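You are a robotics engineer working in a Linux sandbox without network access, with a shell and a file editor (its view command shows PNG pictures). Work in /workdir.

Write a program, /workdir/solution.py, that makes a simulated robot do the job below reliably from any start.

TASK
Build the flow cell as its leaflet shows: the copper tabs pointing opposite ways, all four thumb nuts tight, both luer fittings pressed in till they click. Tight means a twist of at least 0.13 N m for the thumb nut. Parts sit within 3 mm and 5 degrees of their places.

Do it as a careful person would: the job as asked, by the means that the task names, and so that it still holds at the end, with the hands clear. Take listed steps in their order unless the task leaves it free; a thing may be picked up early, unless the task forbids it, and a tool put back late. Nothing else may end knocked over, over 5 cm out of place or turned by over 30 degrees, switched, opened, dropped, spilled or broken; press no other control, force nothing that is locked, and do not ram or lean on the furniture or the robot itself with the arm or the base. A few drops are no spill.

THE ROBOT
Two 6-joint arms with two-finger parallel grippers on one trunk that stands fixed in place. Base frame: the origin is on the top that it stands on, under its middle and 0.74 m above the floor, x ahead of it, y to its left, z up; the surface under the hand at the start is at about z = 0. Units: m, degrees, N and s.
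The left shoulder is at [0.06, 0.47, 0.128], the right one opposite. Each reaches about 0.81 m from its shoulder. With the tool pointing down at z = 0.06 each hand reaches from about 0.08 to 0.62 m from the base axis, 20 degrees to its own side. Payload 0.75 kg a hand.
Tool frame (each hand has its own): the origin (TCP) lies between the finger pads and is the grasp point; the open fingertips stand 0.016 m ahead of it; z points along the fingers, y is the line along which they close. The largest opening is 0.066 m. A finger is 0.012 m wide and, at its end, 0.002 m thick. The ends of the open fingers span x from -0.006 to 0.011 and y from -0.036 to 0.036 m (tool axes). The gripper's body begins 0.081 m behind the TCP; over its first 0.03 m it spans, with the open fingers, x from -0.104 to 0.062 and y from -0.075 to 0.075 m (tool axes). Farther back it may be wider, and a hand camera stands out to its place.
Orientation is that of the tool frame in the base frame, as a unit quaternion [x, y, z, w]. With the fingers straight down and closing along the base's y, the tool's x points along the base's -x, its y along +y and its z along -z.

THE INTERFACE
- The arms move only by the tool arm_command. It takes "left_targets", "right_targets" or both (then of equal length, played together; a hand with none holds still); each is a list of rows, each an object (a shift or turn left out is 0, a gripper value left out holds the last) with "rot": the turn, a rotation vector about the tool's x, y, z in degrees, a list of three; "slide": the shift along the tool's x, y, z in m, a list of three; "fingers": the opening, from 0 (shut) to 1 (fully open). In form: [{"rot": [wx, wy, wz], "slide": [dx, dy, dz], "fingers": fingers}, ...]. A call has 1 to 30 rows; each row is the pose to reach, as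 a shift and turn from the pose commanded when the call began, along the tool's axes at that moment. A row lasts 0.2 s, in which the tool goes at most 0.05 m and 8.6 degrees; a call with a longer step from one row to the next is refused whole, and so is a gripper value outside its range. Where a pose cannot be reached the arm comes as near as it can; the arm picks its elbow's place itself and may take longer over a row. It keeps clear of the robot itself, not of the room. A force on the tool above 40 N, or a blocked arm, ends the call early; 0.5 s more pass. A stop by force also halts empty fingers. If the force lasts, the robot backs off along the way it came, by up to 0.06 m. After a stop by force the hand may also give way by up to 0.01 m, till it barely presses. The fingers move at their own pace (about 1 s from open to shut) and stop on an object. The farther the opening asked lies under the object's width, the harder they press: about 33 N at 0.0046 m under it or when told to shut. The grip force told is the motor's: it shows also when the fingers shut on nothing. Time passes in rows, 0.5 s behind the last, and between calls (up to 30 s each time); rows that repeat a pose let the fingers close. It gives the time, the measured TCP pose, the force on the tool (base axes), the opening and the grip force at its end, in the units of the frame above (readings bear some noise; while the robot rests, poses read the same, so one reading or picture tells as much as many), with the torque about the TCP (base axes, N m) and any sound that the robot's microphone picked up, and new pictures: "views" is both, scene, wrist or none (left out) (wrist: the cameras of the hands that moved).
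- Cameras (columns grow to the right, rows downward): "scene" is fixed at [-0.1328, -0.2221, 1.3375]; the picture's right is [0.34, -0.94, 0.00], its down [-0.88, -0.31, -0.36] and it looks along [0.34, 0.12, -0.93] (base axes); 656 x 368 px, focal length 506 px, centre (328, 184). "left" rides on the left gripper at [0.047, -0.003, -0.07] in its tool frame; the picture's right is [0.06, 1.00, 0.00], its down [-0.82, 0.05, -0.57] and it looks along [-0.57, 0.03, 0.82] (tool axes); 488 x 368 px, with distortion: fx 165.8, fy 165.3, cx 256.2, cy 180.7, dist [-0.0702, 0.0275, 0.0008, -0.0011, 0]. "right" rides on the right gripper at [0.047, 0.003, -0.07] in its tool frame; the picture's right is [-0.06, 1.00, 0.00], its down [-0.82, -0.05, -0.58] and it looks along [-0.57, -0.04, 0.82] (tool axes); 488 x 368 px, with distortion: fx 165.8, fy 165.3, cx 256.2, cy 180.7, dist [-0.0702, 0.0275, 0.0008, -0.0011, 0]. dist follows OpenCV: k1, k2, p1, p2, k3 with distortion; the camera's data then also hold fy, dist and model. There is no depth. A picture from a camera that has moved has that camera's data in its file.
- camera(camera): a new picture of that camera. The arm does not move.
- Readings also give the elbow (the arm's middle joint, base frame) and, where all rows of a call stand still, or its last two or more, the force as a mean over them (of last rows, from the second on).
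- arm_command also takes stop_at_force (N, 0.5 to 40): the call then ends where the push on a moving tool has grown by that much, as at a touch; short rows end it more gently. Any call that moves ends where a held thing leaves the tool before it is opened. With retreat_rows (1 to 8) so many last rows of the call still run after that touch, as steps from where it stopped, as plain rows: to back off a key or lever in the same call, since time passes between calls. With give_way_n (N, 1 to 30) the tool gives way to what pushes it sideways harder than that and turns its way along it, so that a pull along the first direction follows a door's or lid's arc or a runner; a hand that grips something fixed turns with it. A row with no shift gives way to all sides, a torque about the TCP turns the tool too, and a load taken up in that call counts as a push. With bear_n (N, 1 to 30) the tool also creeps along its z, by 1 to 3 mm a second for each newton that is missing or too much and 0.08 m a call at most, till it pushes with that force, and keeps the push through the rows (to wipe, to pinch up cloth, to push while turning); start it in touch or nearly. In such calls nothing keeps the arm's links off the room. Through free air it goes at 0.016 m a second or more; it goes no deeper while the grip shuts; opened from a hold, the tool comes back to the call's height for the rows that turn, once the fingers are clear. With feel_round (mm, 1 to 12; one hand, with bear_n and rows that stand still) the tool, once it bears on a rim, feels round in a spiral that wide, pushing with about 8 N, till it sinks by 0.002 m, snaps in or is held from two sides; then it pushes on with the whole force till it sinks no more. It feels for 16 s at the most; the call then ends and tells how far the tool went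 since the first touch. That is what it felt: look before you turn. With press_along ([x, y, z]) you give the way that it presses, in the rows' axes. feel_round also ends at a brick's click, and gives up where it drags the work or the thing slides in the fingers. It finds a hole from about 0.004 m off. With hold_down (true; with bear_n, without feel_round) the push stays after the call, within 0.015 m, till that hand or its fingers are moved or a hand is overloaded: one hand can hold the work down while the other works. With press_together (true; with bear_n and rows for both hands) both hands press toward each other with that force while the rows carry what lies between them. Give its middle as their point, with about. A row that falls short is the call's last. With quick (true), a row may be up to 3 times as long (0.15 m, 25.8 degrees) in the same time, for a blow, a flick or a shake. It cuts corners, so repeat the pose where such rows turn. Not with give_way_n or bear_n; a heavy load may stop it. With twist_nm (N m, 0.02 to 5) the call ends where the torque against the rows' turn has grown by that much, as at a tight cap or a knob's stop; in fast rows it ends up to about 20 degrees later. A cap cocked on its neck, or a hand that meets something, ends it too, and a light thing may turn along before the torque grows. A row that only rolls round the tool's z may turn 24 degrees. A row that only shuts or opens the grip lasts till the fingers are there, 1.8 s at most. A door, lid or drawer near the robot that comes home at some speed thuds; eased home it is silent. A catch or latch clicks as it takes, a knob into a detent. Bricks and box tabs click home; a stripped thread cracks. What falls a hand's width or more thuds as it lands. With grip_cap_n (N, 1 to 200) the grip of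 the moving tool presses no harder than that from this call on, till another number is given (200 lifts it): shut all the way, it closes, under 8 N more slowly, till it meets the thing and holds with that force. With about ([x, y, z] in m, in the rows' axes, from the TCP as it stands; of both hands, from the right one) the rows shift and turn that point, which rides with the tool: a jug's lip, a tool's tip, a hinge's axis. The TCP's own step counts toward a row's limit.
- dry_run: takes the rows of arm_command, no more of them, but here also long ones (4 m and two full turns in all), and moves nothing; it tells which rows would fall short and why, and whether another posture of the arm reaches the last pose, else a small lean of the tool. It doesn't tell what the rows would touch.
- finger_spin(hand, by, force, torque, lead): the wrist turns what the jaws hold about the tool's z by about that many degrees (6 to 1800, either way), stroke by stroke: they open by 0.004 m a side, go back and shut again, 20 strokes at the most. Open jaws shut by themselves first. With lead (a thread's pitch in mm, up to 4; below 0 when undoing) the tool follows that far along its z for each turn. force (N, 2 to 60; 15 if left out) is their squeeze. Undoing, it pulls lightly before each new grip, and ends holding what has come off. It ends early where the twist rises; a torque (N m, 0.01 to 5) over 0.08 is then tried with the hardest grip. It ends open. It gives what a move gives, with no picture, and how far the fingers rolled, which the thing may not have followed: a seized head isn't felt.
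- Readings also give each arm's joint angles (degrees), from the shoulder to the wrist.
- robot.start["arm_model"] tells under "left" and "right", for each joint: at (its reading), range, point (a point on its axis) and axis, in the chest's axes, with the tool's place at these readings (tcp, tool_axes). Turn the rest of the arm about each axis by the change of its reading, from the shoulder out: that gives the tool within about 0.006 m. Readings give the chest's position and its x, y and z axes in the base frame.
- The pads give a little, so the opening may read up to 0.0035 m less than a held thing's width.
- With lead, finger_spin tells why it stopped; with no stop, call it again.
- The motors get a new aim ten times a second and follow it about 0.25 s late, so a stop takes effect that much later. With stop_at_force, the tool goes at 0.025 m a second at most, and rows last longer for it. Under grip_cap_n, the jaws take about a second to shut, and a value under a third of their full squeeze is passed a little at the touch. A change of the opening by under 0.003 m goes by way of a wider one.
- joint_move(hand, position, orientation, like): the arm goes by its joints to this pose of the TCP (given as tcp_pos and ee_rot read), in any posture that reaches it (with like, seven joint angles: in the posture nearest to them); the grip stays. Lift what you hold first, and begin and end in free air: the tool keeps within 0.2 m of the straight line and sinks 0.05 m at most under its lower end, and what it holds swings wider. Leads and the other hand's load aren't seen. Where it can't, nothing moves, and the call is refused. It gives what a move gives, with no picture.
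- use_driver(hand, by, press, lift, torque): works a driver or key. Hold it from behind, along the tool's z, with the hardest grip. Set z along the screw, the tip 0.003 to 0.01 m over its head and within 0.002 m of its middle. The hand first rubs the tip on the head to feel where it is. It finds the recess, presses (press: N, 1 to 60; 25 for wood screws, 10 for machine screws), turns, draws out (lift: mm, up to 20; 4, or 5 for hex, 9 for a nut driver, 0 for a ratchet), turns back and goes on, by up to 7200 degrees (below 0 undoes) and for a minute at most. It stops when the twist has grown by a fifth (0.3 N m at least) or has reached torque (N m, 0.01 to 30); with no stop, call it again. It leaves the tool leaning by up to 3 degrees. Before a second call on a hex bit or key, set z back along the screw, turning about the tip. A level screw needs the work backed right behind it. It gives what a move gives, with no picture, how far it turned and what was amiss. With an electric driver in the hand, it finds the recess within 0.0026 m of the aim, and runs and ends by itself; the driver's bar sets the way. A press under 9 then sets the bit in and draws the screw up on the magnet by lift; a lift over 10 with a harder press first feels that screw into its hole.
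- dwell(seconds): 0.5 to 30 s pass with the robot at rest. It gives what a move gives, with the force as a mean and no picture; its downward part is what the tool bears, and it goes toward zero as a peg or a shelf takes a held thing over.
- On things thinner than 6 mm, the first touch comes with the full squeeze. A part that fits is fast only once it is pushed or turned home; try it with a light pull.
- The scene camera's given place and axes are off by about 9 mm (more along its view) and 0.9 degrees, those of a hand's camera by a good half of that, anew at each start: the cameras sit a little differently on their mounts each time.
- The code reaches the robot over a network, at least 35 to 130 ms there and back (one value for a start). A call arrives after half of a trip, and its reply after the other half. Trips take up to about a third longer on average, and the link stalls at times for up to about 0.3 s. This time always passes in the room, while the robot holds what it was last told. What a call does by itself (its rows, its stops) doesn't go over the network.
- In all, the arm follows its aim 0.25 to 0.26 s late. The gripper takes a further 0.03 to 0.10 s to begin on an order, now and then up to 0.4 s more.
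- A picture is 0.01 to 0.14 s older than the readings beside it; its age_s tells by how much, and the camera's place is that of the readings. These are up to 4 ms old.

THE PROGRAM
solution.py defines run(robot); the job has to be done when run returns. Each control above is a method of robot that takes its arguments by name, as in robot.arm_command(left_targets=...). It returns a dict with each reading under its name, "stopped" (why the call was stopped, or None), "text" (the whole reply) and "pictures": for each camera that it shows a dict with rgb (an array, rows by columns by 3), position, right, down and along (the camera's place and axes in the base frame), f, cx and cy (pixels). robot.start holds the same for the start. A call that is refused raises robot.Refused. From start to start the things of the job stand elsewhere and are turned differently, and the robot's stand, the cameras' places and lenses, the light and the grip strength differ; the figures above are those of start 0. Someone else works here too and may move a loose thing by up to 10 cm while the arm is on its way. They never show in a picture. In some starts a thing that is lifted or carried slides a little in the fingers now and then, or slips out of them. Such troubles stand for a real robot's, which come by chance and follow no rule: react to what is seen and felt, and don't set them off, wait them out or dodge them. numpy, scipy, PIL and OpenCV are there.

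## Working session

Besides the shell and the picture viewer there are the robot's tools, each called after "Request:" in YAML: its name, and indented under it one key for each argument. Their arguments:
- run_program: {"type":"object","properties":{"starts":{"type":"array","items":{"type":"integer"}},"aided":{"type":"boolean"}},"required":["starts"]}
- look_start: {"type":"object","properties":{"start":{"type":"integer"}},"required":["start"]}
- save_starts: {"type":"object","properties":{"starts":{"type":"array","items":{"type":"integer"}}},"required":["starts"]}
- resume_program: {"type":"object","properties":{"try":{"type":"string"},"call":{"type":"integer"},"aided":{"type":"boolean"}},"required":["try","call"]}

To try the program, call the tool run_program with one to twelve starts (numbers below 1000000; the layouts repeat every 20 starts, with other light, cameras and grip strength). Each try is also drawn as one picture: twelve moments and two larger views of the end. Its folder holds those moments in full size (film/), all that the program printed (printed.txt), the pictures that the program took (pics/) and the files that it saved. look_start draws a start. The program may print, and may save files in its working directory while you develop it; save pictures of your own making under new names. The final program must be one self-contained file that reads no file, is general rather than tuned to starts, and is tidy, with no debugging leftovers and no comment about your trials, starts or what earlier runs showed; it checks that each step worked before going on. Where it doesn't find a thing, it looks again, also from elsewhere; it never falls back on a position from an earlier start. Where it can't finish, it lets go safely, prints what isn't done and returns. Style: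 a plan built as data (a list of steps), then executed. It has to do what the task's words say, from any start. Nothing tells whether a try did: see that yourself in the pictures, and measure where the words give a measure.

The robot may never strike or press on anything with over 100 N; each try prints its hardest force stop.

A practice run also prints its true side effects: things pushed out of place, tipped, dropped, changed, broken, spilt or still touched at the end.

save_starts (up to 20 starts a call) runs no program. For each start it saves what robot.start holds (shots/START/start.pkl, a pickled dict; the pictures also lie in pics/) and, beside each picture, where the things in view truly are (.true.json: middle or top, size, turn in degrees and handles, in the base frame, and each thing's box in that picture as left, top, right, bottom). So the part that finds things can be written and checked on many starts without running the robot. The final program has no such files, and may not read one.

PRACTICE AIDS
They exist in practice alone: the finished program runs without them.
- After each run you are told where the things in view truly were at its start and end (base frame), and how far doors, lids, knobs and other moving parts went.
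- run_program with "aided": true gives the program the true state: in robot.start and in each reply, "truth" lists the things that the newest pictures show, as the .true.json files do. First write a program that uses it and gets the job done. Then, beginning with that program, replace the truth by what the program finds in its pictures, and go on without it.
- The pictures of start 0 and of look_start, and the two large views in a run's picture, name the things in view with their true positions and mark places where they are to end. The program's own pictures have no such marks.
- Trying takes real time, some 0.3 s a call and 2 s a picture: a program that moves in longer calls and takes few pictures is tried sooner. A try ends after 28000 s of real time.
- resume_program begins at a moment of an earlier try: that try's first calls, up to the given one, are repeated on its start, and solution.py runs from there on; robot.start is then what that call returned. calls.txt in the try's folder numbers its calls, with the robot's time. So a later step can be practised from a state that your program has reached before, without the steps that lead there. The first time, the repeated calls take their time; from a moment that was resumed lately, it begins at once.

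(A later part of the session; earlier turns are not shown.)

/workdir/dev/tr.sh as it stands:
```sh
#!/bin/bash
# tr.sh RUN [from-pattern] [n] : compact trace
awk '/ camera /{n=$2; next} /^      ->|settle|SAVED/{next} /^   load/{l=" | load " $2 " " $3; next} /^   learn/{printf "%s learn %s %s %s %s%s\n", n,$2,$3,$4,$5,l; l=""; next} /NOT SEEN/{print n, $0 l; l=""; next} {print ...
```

Request:
run_program:
  starts: [314,317,305,306,303,300,301,302,304,308,309,310]
  aided: true

```text
start 314: the program ran to its end; ended at 2316 s after 1329 calls; force stops 0; side effects: none; picture: runs/033_start314/film.png
truly, at the start (base frame, m): cell base middle [0.138, -0.239, 0.041], turned 14.0 degrees; copper collector middle [0.26, 0.05, 0.016], turned 90.0 degrees; graphite electrode middle [0.26, -0.375, 0.018], turned -90.0 degrees; gasket middle [0.35, -0.085, 0.016], turned -90.0 degrees; flow frame middle [0.26, -0.085, 0.019], turned -90.0 degrees; membrane plate middle [0.26, -0.5, 0.016], turned -90.0 degrees; flow frame middle [0.35, -0.375, 0.019], turned -90.0 degrees; gasket middle [0.44, 0.04, 0.016], turned -90.0 degrees; graphite electrode middle [0.44, -0.085, 0.018], turned -90.0 degrees; copper collector middle [0.35, -0.51, 0.016], turned -90.0 degrees; end plate middle [0.35, 0.04, 0.02], turned -90.0 degrees; carbon felt block middle [0.44, -0.375, 0.019], turned -90.0 degrees; thumb nut middle [0.399, 0.125, 0.008], turned -54.0 degrees; thumb nut middle [0.389, -0.268, 0.008], turned -72.0 degrees; thumb nut middle [0.312, -0.249, 0.008], turned -2.0 degrees; luer fitting middle [0.279, -0.181, 0.015], turned 30.0 degrees
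truly, at the end (base frame, m): cell base middle [0.137, -0.242, 0.041], turned 13.0 degrees; copper collector middle [0.128, -0.244, 0.025], turned -166.0 degrees; graphite electrode middle [0.138, -0.241, 0.028], turned 14.0 degrees; gasket middle [0.138, -0.241, 0.031], turned 13.0 degrees; flow frame middle [0.138, -0.242, 0.046], turned -167.0 degrees; membrane plate middle [0.138, -0.242, 0.041], turned 14.0 degrees; flow frame middle [0.138, -0.242, 0.036], turned -167.0 degrees; gasket middle [0.138, -0.241, 0.051], turned 13.0 degrees; graphite electrode middle [0.138, -0.241, 0.054], turned 13.0 degrees; copper collector middle [0.147, -0.239, 0.058], turned 13.0 degrees; end plate middle [0.137, -0.241, 0.064], turned 14.0 degrees; carbon felt block middle [0.138, -0.242, 0.046], turned -167.0 degrees; thumb nut middle [0.097, -0.23, 0.077], turned -84.0 degrees; thumb nut middle [0.177, -0.254, 0.076], turned -138.0 degrees; thumb nut middle [0.167, -0.213, 0.077], turned -156.0 degrees; thumb nut middle [0.107, -0.271, 0.077], turned 84.0 degrees
The flow cell is built.

start 317: the program ran to its end; ended at 1952 s after 1033 calls; force stops 0; side effects: none; picture: runs/033_start317/film.png
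truly, at the start (base frame, m): cell base middle [0.2, -0.224, 0.041], turned -159.0 degrees; copper collector middle [0.21, 0.116, 0.016], turned 80.0 degrees; graphite electrode middle [0.253, -0.418, 0.018], turned -85.0 degrees; gasket middle [0.275, -0.033, 0.016], turned -100.0 degrees; flow frame middle [0.186, -0.017, 0.019], turned -100.0 degrees; membrane plate middle [0.264, -0.543, 0.016], turned -85.0 degrees; flow frame middle [0.343, -0.411, 0.019], turned -85.0 degrees; gasket middle [0.385, 0.074, 0.016], turned -100.0 degrees; graphite electrode middle [0.363, -0.049, 0.018], turned -100.0 degrees; copper collector middle [0.355, -0.545, 0.016], turned -85.0 degrees; end plate middle [0.297, 0.09, 0.02], turned -100.0 degrees; carbon felt block middle [0.433, -0.403, 0.019], turned -85.0 degrees; thumb nut middle [0.363, -0.281, 0.008], turned -168.0 degrees; thumb nut middle [0.533, -0.499, 0.008], turned -176.0 degrees; thumb nut middle [0.455, -0.254, 0.008], turned 60.0 degrees; thumb nut middle [0.325, -0.183, 0.008], turned -84.0 degrees
truly, at the end (base frame, m): cell base middle [0.198, -0.226, 0.041], turned -161.0 degrees; copper collector middle [0.189, -0.229, 0.025], turned -161.0 degrees; graphite electrode middle [0.198, -0.226, 0.028], turned -161.0 degrees; gasket middle [0.199, -0.226, 0.032], turned -161.0 degrees; flow frame middle [0.199, -0.226, 0.036], turned -161.0 degrees; membrane plate middle [0.198, -0.227, 0.041], turned 19.0 degrees; flow frame middle [0.198, -0.227, 0.046], turned -161.0 degrees; gasket middle [0.198, -0.225, 0.051], turned -161.0 degrees; graphite electrode middle [0.198, -0.226, 0.054], turned -161.0 degrees; copper collector middle [0.207, -0.222, 0.058], turned 19.0 degrees; end plate middle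 [0.198, -0.226, 0.064], turned -161.0 degrees; carbon felt block middle [0.198, -0.227, 0.046], turned -161.0 degrees; thumb nut middle [0.171, -0.258, 0.077], turned 110.0 degrees; thumb nut middle [0.157, -0.218, 0.077], turned -159.0 degrees; thumb nut middle [0.239, -0.234, 0.077], turned -112.0 degrees; thumb nut middle [0.225, -0.195, 0.077], turned 174.0 degrees
The flow cell is built.

start 305: the program ran to its end; ended at 1918 s after 976 calls; force stops 0; side effects: none; picture: runs/033_start305/film.png
truly, at the start (base frame, m): cell base middle [0.279, -0.025, 0.041], turned -17.0 degrees; copper collector middle [0.12, 0.242, 0.016], turned 117.0 degrees; graphite electrode middle [0.159, -0.212, 0.018], turned -92.0 degrees; gasket middle [0.261, 0.162, 0.016], turned -63.0 degrees; flow frame middle [0.181, 0.122, 0.019], turned -63.0 degrees; membrane plate middle [0.154, -0.337, 0.016], turned -92.0 degrees; flow frame middle [0.249, -0.216, 0.019], turned -92.0 degrees; gasket middle [0.285, 0.314, 0.016], turned -63.0 degrees; graphite electrode middle [0.342, 0.203, 0.018], turned -63.0 degrees; copper collector middle [0.244, -0.35, 0.016], turned -92.0 degrees; end plate middle [0.205, 0.274, 0.02], turned -63.0 degrees; carbon felt block middle [0.339, -0.219, 0.019], turned -92.0 degrees; thumb nut middle [0.142, -0.108, 0.008], turned -154.0 degrees; thumb nut middle [0.461, -0.032, 0.008], turned -124.0 degrees; thumb nut middle [0.419, -0.178, 0.008], turned 156.0 degrees; thumb nut middle [0.482, 0.248, 0.008], turned -40.0 degrees
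truly, at the end (base frame, m): cell base middle [0.279, -0.027, 0.041], turned -17.0 degrees; copper collector middle [0.289, -0.029, 0.058], turned -17.0 degrees; graphite electrode middle [0.279, -0.026, 0.028], turned 163.0 degrees; gasket middle [0.279, -0.026, 0.051], turned -17.0 degrees; flow frame middle [0.279, -0.027, 0.046], turned -17.0 degrees; membrane plate middle [0.279, -0.026, 0.042], turned 163.0 degrees; flow frame middle [0.278, -0.026, 0.037], turned 163.0 degrees; gasket middle [0.279, -0.027, 0.032], turned -17.0 degrees; graphite electrode middle [0.279, -0.027, 0.055], turned -17.0 degrees; copper collector middle [0.27, -0.023, 0.025], turned 163.0 degrees; end plate middle [0.279, -0.026, 0.064], turned -16.0 degrees; thumb nut middle [0.238, -0.036, 0.077], turned 179.0 degrees; thumb nut middle [0.307, -0.057, 0.077], turned -56.0 degrees; thumb nut middle [0.319, -0.017, 0.077], turned -96.0 degrees; thumb nut middle [0.25, 0.004, 0.077], turned -39.0 degrees; luer fitting middle [0.266, -0.023, 0.076], turned -114.0 degrees
The flow cell is built.

start 306: the program ran to its end; ended at 2048 s after 1071 calls; force stops 0; side effects: none; picture: runs/033_start306/film.png
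truly, at the start (base frame, m): cell base middle [0.361, -0.033, 0.041], turned -66.0 degrees; copper collector middle [0.26, 0.25, 0.016], turned 90.0 degrees; graphite electrode middle [0.262, -0.228, 0.018], turned -84.0 degrees; gasket middle [0.35, 0.115, 0.016], turned -90.0 degrees; flow frame middle [0.26, 0.115, 0.019], turned -90.0 degrees; membrane plate middle [0.275, -0.352, 0.016], turned -84.0 degrees; flow frame middle [0.352, -0.218, 0.019], turned -84.0 degrees; gasket middle [0.44, 0.24, 0.016], turned -90.0 degrees; graphite electrode middle [0.44, 0.115, 0.018], turned -90.0 degrees; copper collector middle [0.366, -0.353, 0.016], turned -84.0 degrees; end plate middle [0.35, 0.24, 0.02], turned -90.0 degrees; carbon felt block middle [0.441, -0.209, 0.019], turned -84.0 degrees; thumb nut middle [0.569, 0.257, 0.008], turned 173.0 degrees; thumb nut middle [0.144, -0.028, 0.008], turned -142.0 degrees; thumb nut middle [0.231, -0.02, 0.008], turned 47.0 degrees; thumb nut middle [0.132, 0.04, 0.008], turned 98.0 degrees
truly, at the end (base frame, m): cell base middle [0.358, -0.035, 0.041], turned -65.0 degrees; copper collector middle [0.353, -0.026, 0.025], turned 115.0 degrees; graphite electrode middle [0.358, -0.034, 0.028], turned -65.0 degrees; gasket middle [0.358, -0.034, 0.031], turned -65.0 degrees; flow frame middle [0.357, -0.034, 0.046], turned -65.0 degrees; flow frame middle [0.358, -0.035, 0.036], turned -65.0 degrees; gasket middle [0.357, -0.034, 0.051], turned -65.0 degrees; graphite electrode middle [0.357, -0.034, 0.054], turned -65.0 degrees; copper collector middle [0.362, -0.044, 0.058], turned -65.0 degrees; end plate middle [0.358, -0.035, 0.064], turned -65.0 degrees; thumb nut middle [0.354, -0.076, 0.077], turned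 31.0 degrees; thumb nut middle [0.392, -0.058, 0.077], turned 93.0 degrees; thumb nut middle [0.324, -0.011, 0.077], turned -88.0 degrees; thumb nut middle [0.362, 0.007, 0.077], turned -78.0 degrees; luer fitting middle [0.352, -0.023, 0.076], turned 17.0 degrees; luer fitting middle [0.363, -0.047, 0.076], turned -100.0 degrees
run_down 2: the nut isn't down yet
The flow cell is built.

start 303: the program ran to its end; ended at 488 s after 215 calls; force stops 0; side effects: none; picture: runs/033_start303/film.png
truly, at the start (base frame, m): cell base middle [0.282, -0.035, 0.041], turned -17.0 degrees; copper collector middle [0.127, 0.272, 0.016], turned 100.0 degrees; graphite electrode middle [0.168, -0.246, 0.018], turned -71.0 degrees; gasket middle [0.238, 0.154, 0.016], turned -80.0 degrees; flow frame middle [0.149, 0.139, 0.019], turned -80.0 degrees; membrane plate middle [0.209, -0.364, 0.016], turned -71.0 degrees; flow frame middle [0.253, -0.216, 0.019], turned -71.0 degrees; gasket middle [0.306, 0.292, 0.016], turned -80.0 degrees; graphite electrode middle [0.327, 0.169, 0.018], turned -80.0 degrees; copper collector middle [0.297, -0.344, 0.016], turned -71.0 degrees; end plate middle [0.218, 0.277, 0.02], turned -80.0 degrees; carbon felt block middle [0.338, -0.186, 0.019], turned -71.0 degrees; thumb nut middle [0.161, -0.073, 0.008], turned 107.0 degrees; thumb nut middle [0.421, -0.056, 0.008], turned -69.0 degrees; thumb nut middle [0.497, -0.016, 0.008], turned -64.0 degrees; thumb nut middle [0.464, -0.107, 0.008], turned -91.0 degrees
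truly, at the end (base frame, m): cell base middle [0.282, -0.035, 0.041], turned -17.0 degrees; copper collector middle [0.127, 0.272, 0.016], turned 100.0 degrees; graphite electrode middle [0.282, -0.035, 0.029], turned 164.0 degrees; gasket middle [0.238, 0.154, 0.016], turned -80.0 degrees; flow frame middle [0.149, 0.139, 0.019], turned -80.0 degrees; membrane plate middle [0.209, -0.364, 0.016], turned -71.0 degrees; flow frame middle [0.283, -0.036, 0.037], turned 163.0 degrees; gasket middle [0.282, -0.035, 0.032], turned -17.0 degrees; graphite electrode middle [0.327, 0.169, 0.018], turned -80.0 degrees; copper collector middle [0.272, -0.032, 0.025], turned 163.0 degrees; end plate middle [0.218, 0.277, 0.02], turned -80.0 degrees; carbon felt block middle [0.338, -0.186, 0.019], turned -71.0 degrees; thumb nut middle [0.161, -0.073, 0.008], turned 107.0 degrees; thumb nut middle [0.421, -0.056, 0.008], turned -69.0 degrees; thumb nut middle [0.497, -0.016, 0.008], turned -64.0 degrees; thumb nut middle [0.464, -0.107, 0.008], turned -91.0 degrees
stack membrane: the fingers didn't get hold of the membrane
stack membrane: the fingers didn't get hold of the membrane
stack membrane: the fingers didn't get hold of the membrane
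stack membrane: the fingers didn't get hold of the membrane
stack membrane: the fingers didn't get hold of the membrane
stack membrane: the fingers didn't get hold of the membrane
Not done: stack membrane, bed_down membrane, stack frame, bed_down frame, inlay felt, tuck_in felt, stack gasket, bed_down gasket, stack graphite, bed_down graphite, stack copper, bed_down copper, stack end plate, bed_down end plate, put_on 0, run_down 0, put_on 1, run_down 1, put_on 2, run_down 2, put_on 3, run_down 3, tighten 0, tighten 1, tighten 2, tighten 3, tighten 0, tighten 1, tighten 2, tighten 3, press_in luer, press_in luer

start 300: the program ran to its end; ended at 2298 s after 1274 calls; force stops 0; side effects: none; picture: runs/033_start300/film.png
truly, at the start (base frame, m): cell base middle [0.305, -0.03, 0.041], turned -90.0 degrees; copper collector middle [0.229, 0.242, 0.016], turned 97.0 degrees; graphite electrode middle [0.14, -0.186, 0.018], turned -84.0 degrees; gasket middle [0.335, 0.119, 0.016], turned -83.0 degrees; flow frame middle [0.245, 0.108, 0.019], turned -83.0 degrees; membrane plate middle [0.153, -0.31, 0.016], turned -84.0 degrees; flow frame middle [0.23, -0.177, 0.019], turned -84.0 degrees; gasket middle [0.409, 0.254, 0.016], turned -83.0 degrees; graphite electrode middle [0.424, 0.13, 0.018], turned -83.0 degrees; copper collector middle [0.244, -0.311, 0.016], turned -84.0 degrees; end plate middle [0.32, 0.243, 0.02], turned -83.0 degrees; carbon felt block middle [0.319, -0.167, 0.019], turned -84.0 degrees; thumb nut middle [0.418, -0.016, 0.008], turned -139.0 degrees; thumb nut middle [0.168, -0.009, 0.008], turned -121.0 degrees; thumb nut middle [0.409, -0.242, 0.008], turned 90.0 degrees; thumb nut middle [0.221, 0.003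, 0.008], turned 112.0 degrees
truly, at the end (base frame, m): cell base middle [0.304, -0.031, 0.041], turned -91.0 degrees; copper collector middle [0.303, -0.021, 0.025], turned 89.0 degrees; graphite electrode middle [0.304, -0.031, 0.028], turned -91.0 degrees; gasket middle [0.304, -0.031, 0.032], turned -92.0 degrees; flow frame middle [0.303, -0.03, 0.046], turned -91.0 degrees; membrane plate middle [0.303, -0.03, 0.041], turned -91.0 degrees; flow frame middle [0.304, -0.03, 0.037], turned -91.0 degrees; gasket middle [0.304, -0.031, 0.051], turned -91.0 degrees; graphite electrode middle [0.304, -0.031, 0.054], turned -91.0 degrees; copper collector middle [0.304, -0.04, 0.058], turned -91.0 degrees; end plate middle [0.303, -0.03, 0.064], turned -91.0 degrees; thumb nut middle [0.282, -0.066, 0.077], turned 62.0 degrees; thumb nut middle [0.284, 0.006, 0.077], turned 149.0 degrees; thumb nut middle [0.324, -0.067, 0.077], turned 6.0 degrees; thumb nut middle [0.325, 0.005, 0.077], turned -92.0 degrees; luer fitting middle [0.303, -0.017, 0.076], turned 179.0 degrees
The flow cell is built.

start 301: the program ran to its end; ended at 2274 s after 1188 calls; force stops 0; side effects: none; picture: runs/033_start301/film.png
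truly, at the start (base frame, m): cell base middle [0.239, -0.125, 0.041], turned -89.0 degrees; copper collector middle [0.234, 0.219, 0.016], turned 70.0 degrees; graphite electrode middle [0.26, -0.275, 0.018], turned -90.0 degrees; gasket middle [0.273, 0.062, 0.016], turned -110.0 degrees; flow frame middle [0.188, 0.092, 0.019], turned -110.0 degrees; membrane plate middle [0.26, -0.4, 0.016], turned -90.0 degrees; flow frame middle [0.35, -0.275, 0.019], turned -90.0 degrees; gasket middle [0.4, 0.149, 0.016], turned -110.0 degrees; graphite electrode middle [0.357, 0.031, 0.018], turned -110.0 degrees; copper collector middle [0.35, -0.41, 0.016], turned -90.0 degrees; end plate middle [0.315, 0.18, 0.02], turned -110.0 degrees; carbon felt block middle [0.44, -0.275, 0.019], turned -90.0 degrees; thumb nut middle [0.395, -0.177, 0.008], turned 164.0 degrees; thumb nut middle [0.465, -0.164, 0.008], turned 155.0 degrees; thumb nut middle [0.319, -0.175, 0.008], turned 44.0 degrees; thumb nut middle [0.365, -0.112, 0.008], turned 125.0 degrees
truly, at the end (base frame, m): cell base middle [0.238, -0.126, 0.041], turned -88.0 degrees; copper collector middle [0.238, -0.117, 0.025], turned 92.0 degrees; graphite electrode middle [0.239, -0.126, 0.055], turned 92.0 degrees; gasket middle [0.238, -0.126, 0.032], turned -89.0 degrees; flow frame middle [0.238, -0.126, 0.046], turned -88.0 degrees; membrane plate middle [0.238, -0.126, 0.041], turned -89.0 degrees; flow frame middle [0.238, -0.127, 0.037], turned -88.0 degrees; gasket middle [0.238, -0.126, 0.051], turned -88.0 degrees; graphite electrode middle [0.238, -0.126, 0.028], turned -87.0 degrees; copper collector middle [0.239, -0.136, 0.058], turned -88.0 degrees; end plate middle [0.238, -0.126, 0.064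], turned -88.0 degrees; thumb nut middle [0.216, -0.091, 0.077], turned -153.0 degrees; thumb nut middle [0.219, -0.163, 0.077], turned -150.0 degrees; thumb nut middle [0.258, -0.09, 0.077], turned -30.0 degrees; thumb nut middle [0.261, -0.161, 0.077], turned 158.0 degrees; luer fitting middle [0.238, -0.113, 0.076], turned 119.0 degrees
put_on 1: the fingers didn't get hold of the nut
The flow cell is built.

start 302: the program ran to its end; ended at 1981 s after 1017 calls; force stops 0; side effects: none; picture: runs/033_start302/film.png
truly, at the start (base frame, m): cell base middle [0.297, -0.04, 0.041], turned -94.0 degrees; copper collector middle [0.288, 0.243, 0.016], turned 88.0 degrees; graphite electrode middle [0.165, -0.179, 0.018], turned -93.0 degrees; gasket middle [0.373, 0.104, 0.016], turned -92.0 degrees; flow frame middle [0.283, 0.108, 0.019], turned -92.0 degrees; membrane plate middle [0.158, -0.304, 0.016], turned -93.0 degrees; flow frame middle [0.254, -0.184, 0.019], turned -93.0 degrees; gasket middle [0.468, 0.225, 0.016], turned -92.0 degrees; graphite electrode middle [0.462, 0.1, 0.018], turned -92.0 degrees; copper collector middle [0.247, -0.319, 0.016], turned -93.0 degrees; end plate middle [0.378, 0.229, 0.02], turned -92.0 degrees; carbon felt block middle [0.344, -0.189, 0.019], turned -93.0 degrees; thumb nut middle [0.175, -0.01, 0.008], turned 165.0 degrees; thumb nut middle [0.424, -0.052, 0.008], turned -76.0 degrees; thumb nut middle [0.144, 0.11, 0.008], turned -83.0 degrees; thumb nut middle [0.43, 0.002, 0.008], turned 177.0 degrees
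truly, at the end (base frame, m): cell base middle [0.297, -0.04, 0.041], turned -94.0 degrees; copper collector middle [0.299, -0.03, 0.025], turned 86.0 degrees; graphite electrode middle [0.298, -0.04, 0.055], turned -94.0 degrees; gasket middle [0.297, -0.04, 0.032], turned -95.0 degrees; flow frame middle [0.297, -0.039, 0.046], turned -94.0 degrees; membrane plate middle [0.298, -0.039, 0.041], turned -94.0 degrees; flow frame middle [0.298, -0.039, 0.037], turned -94.0 degrees; gasket middle [0.297, -0.04, 0.051], turned -94.0 degrees; graphite electrode middle [0.297, -0.04, 0.028], turned -94.0 degrees; copper collector middle [0.297, -0.05, 0.058], turned -94.0 degrees; end plate middle [0.297, -0.039, 0.064], turned -94.0 degrees; thumb nut middle [0.279, -0.002, 0.077], turned -167.0 degrees; thumb nut middle [0.274, -0.074, 0.077], turned -98.0 degrees; thumb nut middle [0.321, -0.005, 0.077], turned -55.0 degrees; thumb nut middle [0.316, -0.077, 0.077], turned -134.0 degrees; luer fitting middle [0.298, -0.026, 0.076], turned -96.0 degrees
The flow cell is built.

start 304: the program ran to its end; ended at 2086 s after 1065 calls; force stops 0; side effects: none; picture: runs/033_start304/film.png
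truly, at the start (base frame, m): cell base middle [0.302, -0.077, 0.041], turned -86.0 degrees; copper collector middle [0.218, 0.247, 0.016], turned 92.0 degrees; graphite electrode middle [0.274, -0.244, 0.018], turned -88.0 degrees; gasket middle [0.312, 0.115, 0.016], turned -88.0 degrees; flow frame middle [0.222, 0.112, 0.019], turned -88.0 degrees; membrane plate middle [0.278, -0.369, 0.016], turned -88.0 degrees; flow frame middle [0.364, -0.241, 0.019], turned -88.0 degrees; gasket middle [0.398, 0.242, 0.016], turned -88.0 degrees; graphite electrode middle [0.402, 0.117, 0.018], turned -88.0 degrees; copper collector middle [0.368, -0.376, 0.016], turned -88.0 degrees; end plate middle [0.308, 0.239, 0.02], turned -88.0 degrees; carbon felt block middle [0.454, -0.238, 0.019], turned -88.0 degrees; thumb nut middle [0.406, -0.066, 0.008], turned 94.0 degrees; thumb nut middle [0.207, -0.04, 0.008], turned -141.0 degrees; thumb nut middle [0.414, -0.016, 0.008], turned -180.0 degrees; thumb nut middle [0.189, -0.184, 0.008], turned 106.0 degrees
truly, at the end (base frame, m): cell base middle [0.302, -0.077, 0.041], turned -86.0 degrees; copper collector middle [0.302, -0.068, 0.058], turned 94.0 degrees; graphite electrode middle [0.302, -0.077, 0.028], turned -85.0 degrees; gasket middle [0.301, -0.078, 0.051], turned -86.0 degrees; flow frame middle [0.302, -0.078, 0.046], turned -86.0 degrees; membrane plate middle [0.301, -0.078, 0.042], turned -85.0 degrees; flow frame middle [0.302, -0.078, 0.037], turned -85.0 degrees; gasket middle [0.301, -0.077, 0.032], turned -86.0 degrees; graphite electrode middle [0.302, -0.078, 0.055], turned -86.0 degrees; copper collector middle [0.303, -0.087, 0.025], turned -85.0 degrees; end plate middle [0.302, -0.078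, 0.064], turned -86.0 degrees; thumb nut middle [0.326, -0.111, 0.077], turned 71.0 degrees; thumb nut middle [0.284, -0.115, 0.077], turned -163.0 degrees; thumb nut middle [0.32, -0.04, 0.077], turned -96.0 degrees; thumb nut middle [0.278, -0.043, 0.077], turned 98.0 degrees; luer fitting middle [0.301, -0.065, 0.076], turned -14.0 degrees
put_on 1: the nut slipped out of the fingers
The flow cell is built.

start 308: the program ran to its end; ended at 2045 s after 1089 calls; force stops 0; side effects: none; picture: runs/033_start308/film.png
truly, at the start (base frame, m): cell base middle [0.264, -0.028, 0.041], turned -80.0 degrees; copper collector middle [0.276, 0.272, 0.016], turned 95.0 degrees; graphite electrode middle [0.28, -0.172, 0.018], turned -92.0 degrees; gasket middle [0.378, 0.146, 0.016], turned -85.0 degrees; flow frame middle [0.288, 0.138, 0.019], turned -85.0 degrees; membrane plate middle [0.276, -0.297, 0.016], turned -92.0 degrees; flow frame middle [0.37, -0.175, 0.019], turned -92.0 degrees; gasket middle [0.456, 0.279, 0.016], turned -85.0 degrees; graphite electrode middle [0.468, 0.154, 0.018], turned -85.0 degrees; copper collector middle [0.366, -0.31, 0.016], turned -92.0 degrees; end plate middle [0.367, 0.271, 0.02], turned -85.0 degrees; carbon felt block middle [0.46, -0.178, 0.019], turned -92.0 degrees; thumb nut middle [0.459, -0.016, 0.008], turned -62.0 degrees; thumb nut middle [0.124, 0.134, 0.008], turned 129.0 degrees; thumb nut middle [0.36, -0.062, 0.008], turned 17.0 degrees; thumb nut middle [0.43, -0.076, 0.008], turned 130.0 degrees
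truly, at the end (base frame, m): cell base middle [0.264, -0.031, 0.041], turned -82.0 degrees; copper collector middle [0.262, -0.021, 0.025], turned 98.0 degrees; graphite electrode middle [0.264, -0.03, 0.028], turned -82.0 degrees; gasket middle [0.264, -0.031, 0.031], turned -82.0 degrees; flow frame middle [0.264, -0.031, 0.046], turned -82.0 degrees; flow frame middle [0.263, -0.031, 0.036], turned -81.0 degrees; gasket middle [0.263, -0.031, 0.051], turned -82.0 degrees; graphite electrode middle [0.264, -0.031, 0.054], turned -82.0 degrees; copper collector middle [0.265, -0.041, 0.058], turned -82.0 degrees; end plate middle [0.263, -0.031, 0.064], turned -82.0 degrees; thumb nut middle [0.279, 0.008, 0.077], turned 114.0 degrees; thumb nut middle [0.238, 0.002, 0.077], turned 12.0 degrees; thumb nut middle [0.248, -0.07, 0.077], turned 164.0 degrees; thumb nut middle [0.29, -0.063, 0.077], turned 52.0 degrees; luer fitting middle [0.261, -0.019, 0.076], turned -16.0 degrees; luer fitting middle [0.265, -0.044, 0.076], turned 38.0 degrees
inlay felt: the felt won't go in
The flow cell is built.

start 309: the program ran to its end; ended at 2469 s after 1412 calls; force stops 0; side effects: none; picture: runs/033_start309/film.png
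truly, at the start (base frame, m): cell base middle [0.308, -0.045, 0.041], turned -176.0 degrees; copper collector middle [0.248, 0.279, 0.016], turned 83.0 degrees; graphite electrode middle [0.277, -0.168, 0.018], turned -96.0 degrees; gasket middle [0.321, 0.134, 0.016], turned -97.0 degrees; flow frame middle [0.232, 0.145, 0.019], turned -97.0 degrees; membrane plate middle [0.265, -0.292, 0.016], turned -96.0 degrees; flow frame middle [0.367, -0.176, 0.019], turned -96.0 degrees; gasket middle [0.426, 0.247, 0.016], turned -97.0 degrees; graphite electrode middle [0.411, 0.123, 0.018], turned -97.0 degrees; copper collector middle [0.354, -0.311, 0.016], turned -96.0 degrees; end plate middle [0.336, 0.258, 0.02], turned -97.0 degrees; carbon felt block middle [0.456, -0.185, 0.019], turned -96.0 degrees; thumb nut middle [0.184, -0.081, 0.008], turned -62.0 degrees; thumb nut middle [0.43, -0.025, 0.008], turned 64.0 degrees; thumb nut middle [0.068, -0.097, 0.008], turned -90.0 degrees; thumb nut middle [0.499, -0.059, 0.008], turned -9.0 degrees
truly, at the end (base frame, m): cell base middle [0.308, -0.047, 0.041], turned -176.0 degrees; copper collector middle [0.298, -0.048, 0.025], turned -176.0 degrees; graphite electrode middle [0.308, -0.047, 0.028], turned -176.0 degrees; gasket middle [0.308, -0.047, 0.032], turned 4.0 degrees; flow frame middle [0.308, -0.047, 0.046], turned -176.0 degrees; membrane plate middle [0.308, -0.047, 0.041], turned -176.0 degrees; flow frame middle [0.308, -0.046, 0.037], turned -176.0 degrees; gasket middle [0.308, -0.047, 0.051], turned -177.0 degrees; graphite electrode middle [0.307, -0.047, 0.054], turned 4.0 degrees; copper collector middle [0.317, -0.047, 0.058], turned 3.0 degrees; end plate middle [0.307, -0.047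, 0.064], turned 3.0 degrees; thumb nut middle [0.342, -0.024, 0.077], turned -171.0 degrees; thumb nut middle [0.345, -0.066, 0.077], turned -64.0 degrees; thumb nut middle [0.27, -0.029, 0.077], turned 140.0 degrees; thumb nut middle [0.273, -0.07, 0.077], turned -63.0 degrees; luer fitting middle [0.32, -0.047, 0.076], turned 46.0 degrees
put_on 0: the nut won't go in
The flow cell is built.

start 310: the program ran to its end; ended at 2049 s after 1068 calls; force stops 0; side effects: none; picture: runs/033_start310/film.png
truly, at the start (base frame, m): cell base middle [0.336, -0.024, 0.041], turned -95.0 degrees; copper collector middle [0.256, 0.29, 0.016], turned 94.0 degrees; graphite electrode middle [0.258, -0.193, 0.018], turned -86.0 degrees; gasket middle [0.356, 0.161, 0.016], turned -86.0 degrees; flow frame middle [0.266, 0.155, 0.019], turned -86.0 degrees; membrane plate middle [0.267, -0.317, 0.016], turned -86.0 degrees; flow frame middle [0.348, -0.187, 0.019], turned -86.0 degrees; gasket middle [0.437, 0.292, 0.016], turned -86.0 degrees; graphite electrode middle [0.445, 0.167, 0.018], turned -86.0 degrees; copper collector middle [0.357, -0.321, 0.016], turned -86.0 degrees; end plate middle [0.347, 0.286, 0.02], turned -86.0 degrees; carbon felt block middle [0.438, -0.181, 0.019], turned -86.0 degrees; thumb nut middle [0.154, 0.068, 0.008], turned 89.0 degrees; thumb nut middle [0.225, -0.076, 0.008], turned -12.0 degrees; thumb nut middle [0.121, -0.083, 0.008], turned 166.0 degrees; thumb nut middle [0.535, 0.252, 0.008], turned 9.0 degrees
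truly, at the end (base frame, m): cell base middle [0.337, -0.027, 0.041], turned -98.0 degrees; copper collector middle [0.338, -0.016, 0.025], turned 82.0 degrees; graphite electrode middle [0.337, -0.026, 0.028], turned -98.0 degrees; gasket middle [0.337, -0.027, 0.032], turned -97.0 degrees; flow frame middle [0.337, -0.026, 0.046], turned -98.0 degrees; flow frame middle [0.338, -0.026, 0.037], turned -98.0 degrees; graphite electrode middle [0.337, -0.026, 0.054], turned -97.0 degrees; copper collector middle [0.336, -0.036, 0.058], turned -97.0 degrees; end plate middle [0.337, -0.026, 0.064], turned -98.0 degrees; thumb nut middle [0.321, 0.012, 0.077], turned -6.0 degrees; thumb nut middle [0.363, 0.006, 0.077], turned 165.0 degrees; thumb nut middle [0.353, -0.065, 0.077], turned 53.0 degrees; thumb nut middle [0.312, -0.059, 0.077], turned -112.0 degrees; luer fitting middle [0.335, -0.039, 0.076], turned 95.0 degrees; luer fitting middle [0.338, -0.013, 0.076], turned -15.0 degrees; cover nut middle [0.315, 0.568, 0.119], turned -90.0 degrees
run_down 2: the nut isn't down yet
The flow cell is built.
```

```bash
cd /workdir; bash dev/tr.sh 033_start303 | awk '/STEP stack membrane/{f=1} f' | cut -c1-170 | head -60
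```

```text
STEP stack membrane attempt 0 call 129
 candidate membrane 0.78 [ 238. -391. 15. 109.6 0. ]
CHOICE membrane right 1.04 tilt 0 [ 238. -391. 15. 109.6 0. ] call 131
 spot membrane [ 238. -391. 15. 109.6 0. ] [(0.63, [208.0, -368.0, 107.0])]
133 learn membrane 1.0 1.0 innov
CHOICE membrane right 1.32 tilt 0 [ 208.1 -369.9 15. 107.4 0.1] call 133
137 learn membrane 1.0 1.0 innov
 # 140 arm_command right hand out of reach, approached as far as the arm can: row 3 (row 3: the arm would meet the robot's body; short by 0.007 m and 0.0 degrees)
 at grip [ 0.9 -0. -10.8 0.3 -0. -0. ] 3.3
TROUBLE stack membrane the fingers didn't get hold of the membrane
 truth: [('cell', [282, -35, 41], -17.0, 0), ('copper', [127, 272, 16], 100.0, 0), ('gasket', [238, 154, 16], -80.0, 0), ('frame', [149, 139, 19], -80.0, 0), ('membrane',
STEP stack membrane attempt 1 call 143
CHOICE membrane right 1.32 tilt 0 [ 208. -369.8 15. 107.5 0.1] call 143
 spot membrane [ 208. -369.8 15. 107.5 0.1] [(0.87, [208.0, -370.0, 107.0])]
145 learn membrane 1.0 1.0 innov
CHOICE membrane right 1.32 tilt 0 [ 208.2 -369.1 15.3 107.5 0.1] call 145
148 learn membrane 1.0 1.0 innov
 # 150 arm_command right hand out of reach, approached as far as the arm can: row 9 (row 9: the arm would meet the robot's body; short by 0.003 m and 0.0 degrees)
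 # 151 arm_command right hand out of reach, approached as far as the arm can: row 7 (row 7: the arm would meet the robot's body; short by 0.004 m and 0.0 degrees)
 # 154 arm_command right hand out of reach, approached as far as the arm can: row 1 (row 1: the arm would meet the robot's body; short by 0.008 m and 1.0 degrees)
 at grip [ -1.8 -8.4 -27.1 1.8 -0.3 0. ] 0.4
TROUBLE stack membrane the fingers didn't get hold of the membrane
 truth: [('cell', [282, -35, 41], -17.0, 0), ('copper', [127, 272, 16], 100.0, 0), ('gasket', [238, 154, 16], -80.0, 0), ('frame', [149, 139, 19], -80.0, 0), ('membrane',
STEP stack membrane attempt 2 call 157
CHOICE membrane right 1.31 tilt 0 [ 208.9 -369.3 15.1 107.6 0.1] call 157
 spot membrane [ 208.9 -369.3 15.1 107.6 0.1] [(0.87, [209.0, -369.0, 107.0])]
159 learn membrane 1.0 1.0 innov
CHOICE membrane right 1.31 tilt 0 [ 209.1 -369. 15.2 107.3 0. ] call 159
162 learn membrane 1.0 1.0 innov
 at grip [ -3.1 -6.5 -27.3 1.6 -0.4 0.8] 2.5
TROUBLE stack membrane the fingers didn't get hold of the membrane
 truth: [('cell', [282, -35, 41], -17.0, 0), ('copper', [127, 272, 16], 100.0, 0), ('gasket', [238, 154, 16], -80.0, 0), ('frame', [149, 139, 19], -80.0, 0), ('membrane',
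STEP stack membrane attempt 3 call 171
CHOICE membrane right 1.31 tilt 0 [ 208.6 -369.7 15.1 107.4 0. ] call 171
 spot membrane [ 208.6 -369.7 15.1 107.4 0. ] [(0.87, [209.0, -370.0, 107.0])]
173 learn membrane 1.0 1.0 innov
CHOICE membrane right 1.32 tilt 0 [ 208.5 -369.2 15.2 107.5 0. ] call 173
176 learn membrane 1.0 1.0 innov
 at grip [ -2.8 -6.6 -28.5 2.1 -0.2 0.3] 2.6
TROUBLE stack membrane the fingers didn't get hold of the membrane
 truth: [('cell', [282, -35, 41], -17.0, 0), ('copper', [127, 272, 16], 100.0, 0), ('gasket', [238, 154, 16], -80.0, 0), ('frame', [149, 139, 19], -80.0, 0), ('membrane',
STEP stack membrane attempt 4 call 185
CHOICE membrane right 1.32 tilt 0 [ 208.2 -369.8 15.1 107.5 0. ] call 185
 spot membrane [ 208.2 -369.8 15.1 107.5 0. ] [(0.87, [208.0, -370.0, 107.0])]
187 learn membrane 1.0 1.0 innov
CHOICE membrane right 1.32 tilt 0 [ 208.3 -369.6 15.2 107.5 0. ] call 187
190 learn membrane 1.0 1.0 innov
 at grip [ -1.5 -7.2 -27.7 1.9 -0.5 -0.6] 2.3
TROUBLE stack membrane the fingers didn't get hold of the membrane
 truth: [('cell', [282, -35, 41], -17.0, 0), ('copper', [127, 272, 16], 100.0, 0), ('gasket', [238, 154, 16], -80.0, 0), ('frame', [149, 139, 19], -80.0, 0), ('membrane',
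STEP stack membrane attempt 5 call 199
CHOICE membrane right 1.31 tilt 0 [ 208.9 -369.4 15. 107.5 0. ] call 199
 spot membrane [ 208.9 -369.4 15. 107.5 0. ] [(0.87, [209.0, -369.0, 107.0])]
201 learn membrane 1.0 1.0 innov
CHOICE membrane right 1.31 tilt 0 [ 208.9 -368.9 15.2 107.6 0. ] call 201
204 learn membrane 1.0 1.0 innov
 at grip [ -0.9 -8.1 -28.5 2. -0.4 -0. ] 3.0
TROUBLE stack membrane the fingers didn't get hold of the membrane
 truth: [('cell', [282, -35, 41], -17.0, 0), ('copper', [127, 272, 16], 100.0, 0), ('gasket', [238, 154, 16], -80.0, 0), ('frame', [149, 139, 19], -80.0, 0), ('membrane',
STEP withdraw right attempt 0 call 213
```

```bash
cd /workdir; for r in 301 304 306 308 309 310; do echo == $r; bash dev/tr.sh 033_start$r | grep -B14 -m1 TROUBLE | grep -v "learn\|truth" | cut -c1-140 | tail -9; done
```

```text
== 301
STEP put_on 1 attempt 0 call 430
CHOICE nut right 0.08 tilt 0 [ 366.1 -119.6 0. -0. 0. ] call 430
 spot nut [ 366.1 -119.6 0. -0. 0. ] [(0.65, [367.0, -118.0, -0.0]), (0.73, [466.0, -170.0, -0.0]), (0.58, [321.0, -179.0, -0.0])]
 stance 434 nut [ 367.3 -116.4 -2. -0. 0. ] 1.04 0.44
 ring 434 0.019 0.144
CHOICE nut right 0.08 tilt 0 [ 367.3 -116.4 0. -0. 0. ] call 434
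 at grip [-0.6 0.8 -0.4 -0.1 0.2 -0.3] 3.2
 width 0.0 17.1
TROUBLE put_on 1 the fingers didn't get hold of the nut
== 304
 spot nut [216. -48.8 0. -0. 0. ] [(0.72, [213.0, -41.0, -0.0])]
 stance 441 nut [214.3 -39.1 -0.8 -0. 0. ] 1.03 0.42
 ring 441 0.012 0.139
CHOICE nut right 0.34 tilt 10 [214.3 -39.1 0. -0. 0. ] call 441
 at grip [-0.5 0.6 -0.2 -0.1 -0.1 -0.3] 2.9
 width 0.0196 32.4
 # 451 arm_command stopped in row 8 (right hand): the held thing left the tool; the commanded pose is now the measured one
 DROP nut from [214.4 -39.1 -0.5 -0. 0. ] at [248.2 -53.8 147.1 11.6 170.2] None stopped in row 8 (right hand): the held thing left the tool
TROUBLE put_on 1 the nut slipped out of the fingers
== 306
 stroke 5 134 T 0.05 w 0.0198 [ 0.3 -0.6 -0.7]
 width 0.0196 32.8
 stroke 6 134 T 0.07 w 0.0196 [ 0.3 -0.6 1.8]
 width 0.0199 32.7
 stroke 7 134 T 0.11 w 0.0199 [ 1.2 -0.7 -1.4]
 width 0.0198 33.1
 # 564 arm_command stopped in row 7 (left hand): the torque grew by the amount asked; the commanded pose is now the measured one
 stroke 8 -8 T -0.22 w 0.0192 [-0.3 -0.6 -2.3]
TROUBLE run_down 2 the nut isn't down yet
== 308
 miss [-0.1 -0.1 -1.5 -0.2 -0.5 0.2] [-0.8, 0.1, 11.6]
 dip 5 [-0.3 -1.1]
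 grope 0.72 0.84
 miss [ 0. -1.2 -1. -0.8 -5.4 -0.1] [-0.3, 0.3, 10.3]
 dip 6 [-1.1 0.8]
 miss [-0.5 0.8 -1.7 0.2 -0.5 -0.1] [-0.4, 2.8, 9.0]
 dip 7 [-1.3 -1.3]
 miss [-0.6 -1. -1.7 -0. -0.2 0.2] [0.1, 1.4, 9.0]
TROUBLE inlay felt the felt won't go in
== 309
 dip 4 [-1.6 -0.7]
 miss [-1. -0.8 -3.2 0.5 -0.3 0.1] [1.8, 1.5, 8.8]
 dip 5 [ 0.1 -0.9]
 miss [ 0.6 -0.5 -3.2 0.4 -0. -0. ] [0.9, 2.6, 10.1]
 dip 6 [-0.9 0.7]
 miss [-0.5 1.8 -3.2 0.5 -0. 0.1] [-1.3, -0.2, 7.0]
 dip 7 [-1.1 -1.7]
 miss [-0.7 -1.4 -3.4 0.3 -0.1 -0. ] [1.3, 2.3, 9.0]
TROUBLE put_on 0 the nut won't go in
== 310
 width 0.0197 33.1
 stroke 0 135 T 0.06 w 0.0197 [ 0.7 -1.3 -0.1]
 width 0.02 33.2
 stroke 1 134 T 0.1 w 0.02 [-0.1 0.7 3.8]
 width 0.0191 32.9
 stroke 2 134 T 0.09 w 0.0191 [-0.1 0.6 2.2]
 width 0.0195 32.5
 stroke 3 134 T 0.09 w 0.0195 [ 0.4 -0.9 -1.4]
TROUBLE run_down 2 the nut isn't down yet
```

```bash
cd /workdir; cat dev/t33.py; python3 dev/t33.py 033_start303 136 141 | cut -c1-260 | head -40; ls runs/033_start303/film | head -20; grep -l "meet the robot" runs/*/trace.txt
```

```text
from util import *
import sys
run,a,b=sys.argv[1],int(sys.argv[2]),int(sys.argv[3])
for name,kw,r in load(run):
    if a<=r.get('n',0)<=b and name!='camera':
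        side='left' if 'left_targets' in kw else 'right'
        lu=[(t['centre'],t['tilt']) for t in (r['truth']['things'] if isinstance(r.get('truth'),dict) else r.get('truth') or []) if 'luer' in t['name'] and t['centre'][2]>0.05]
        print(r['n'],len(kw.get(side+'_targets',[])),np.round(np.array(r[side+'_tcp_pos'])*1000,1),r[side+'_wrist_force'],r.get('heard'),r['stopped'])
    elif a<=r.get('n',0)<=b:
        print(r['n'],'cam',[(t['centre'],t['tilt']) for t in (r['truth']['things'] if isinstance(r.get('truth'),dict) else r.get('truth') or []) if ('luer' in t['name'] or 'end pl' in t['name']) and t['centre'][2]>0.05])
136 4 [ 206.9 -359.9   62.4] [0.9, -0.4, 3.1] None None
137 cam []
138 11 [ 207.1 -360.1   42. ] [1.0, -0.9, 2.6] None None
139 11 [ 206.7 -361.5   42.7] [1.2, 0.6, 3.3] None None
140 5 [ 207.1 -361.3   35.6] [-0.2, 1.0, 3.3] None None
141 1 [ 207.  -361.3   35.4] [0.4, 0.7, 2.8] None None
00_0s.png
01_20s.png
02_61s.png
03_87s.png
04_124s.png
05_152s.png
06_211s.png
07_264s.png
08_319s.png
09_380s.png
10_453s.png
11_488s.png
runs/028_start108/trace.txt
runs/029_start106/trace.txt
runs/030_start214/trace.txt
runs/030_start217/trace.txt
runs/033_start303/trace.txt
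```

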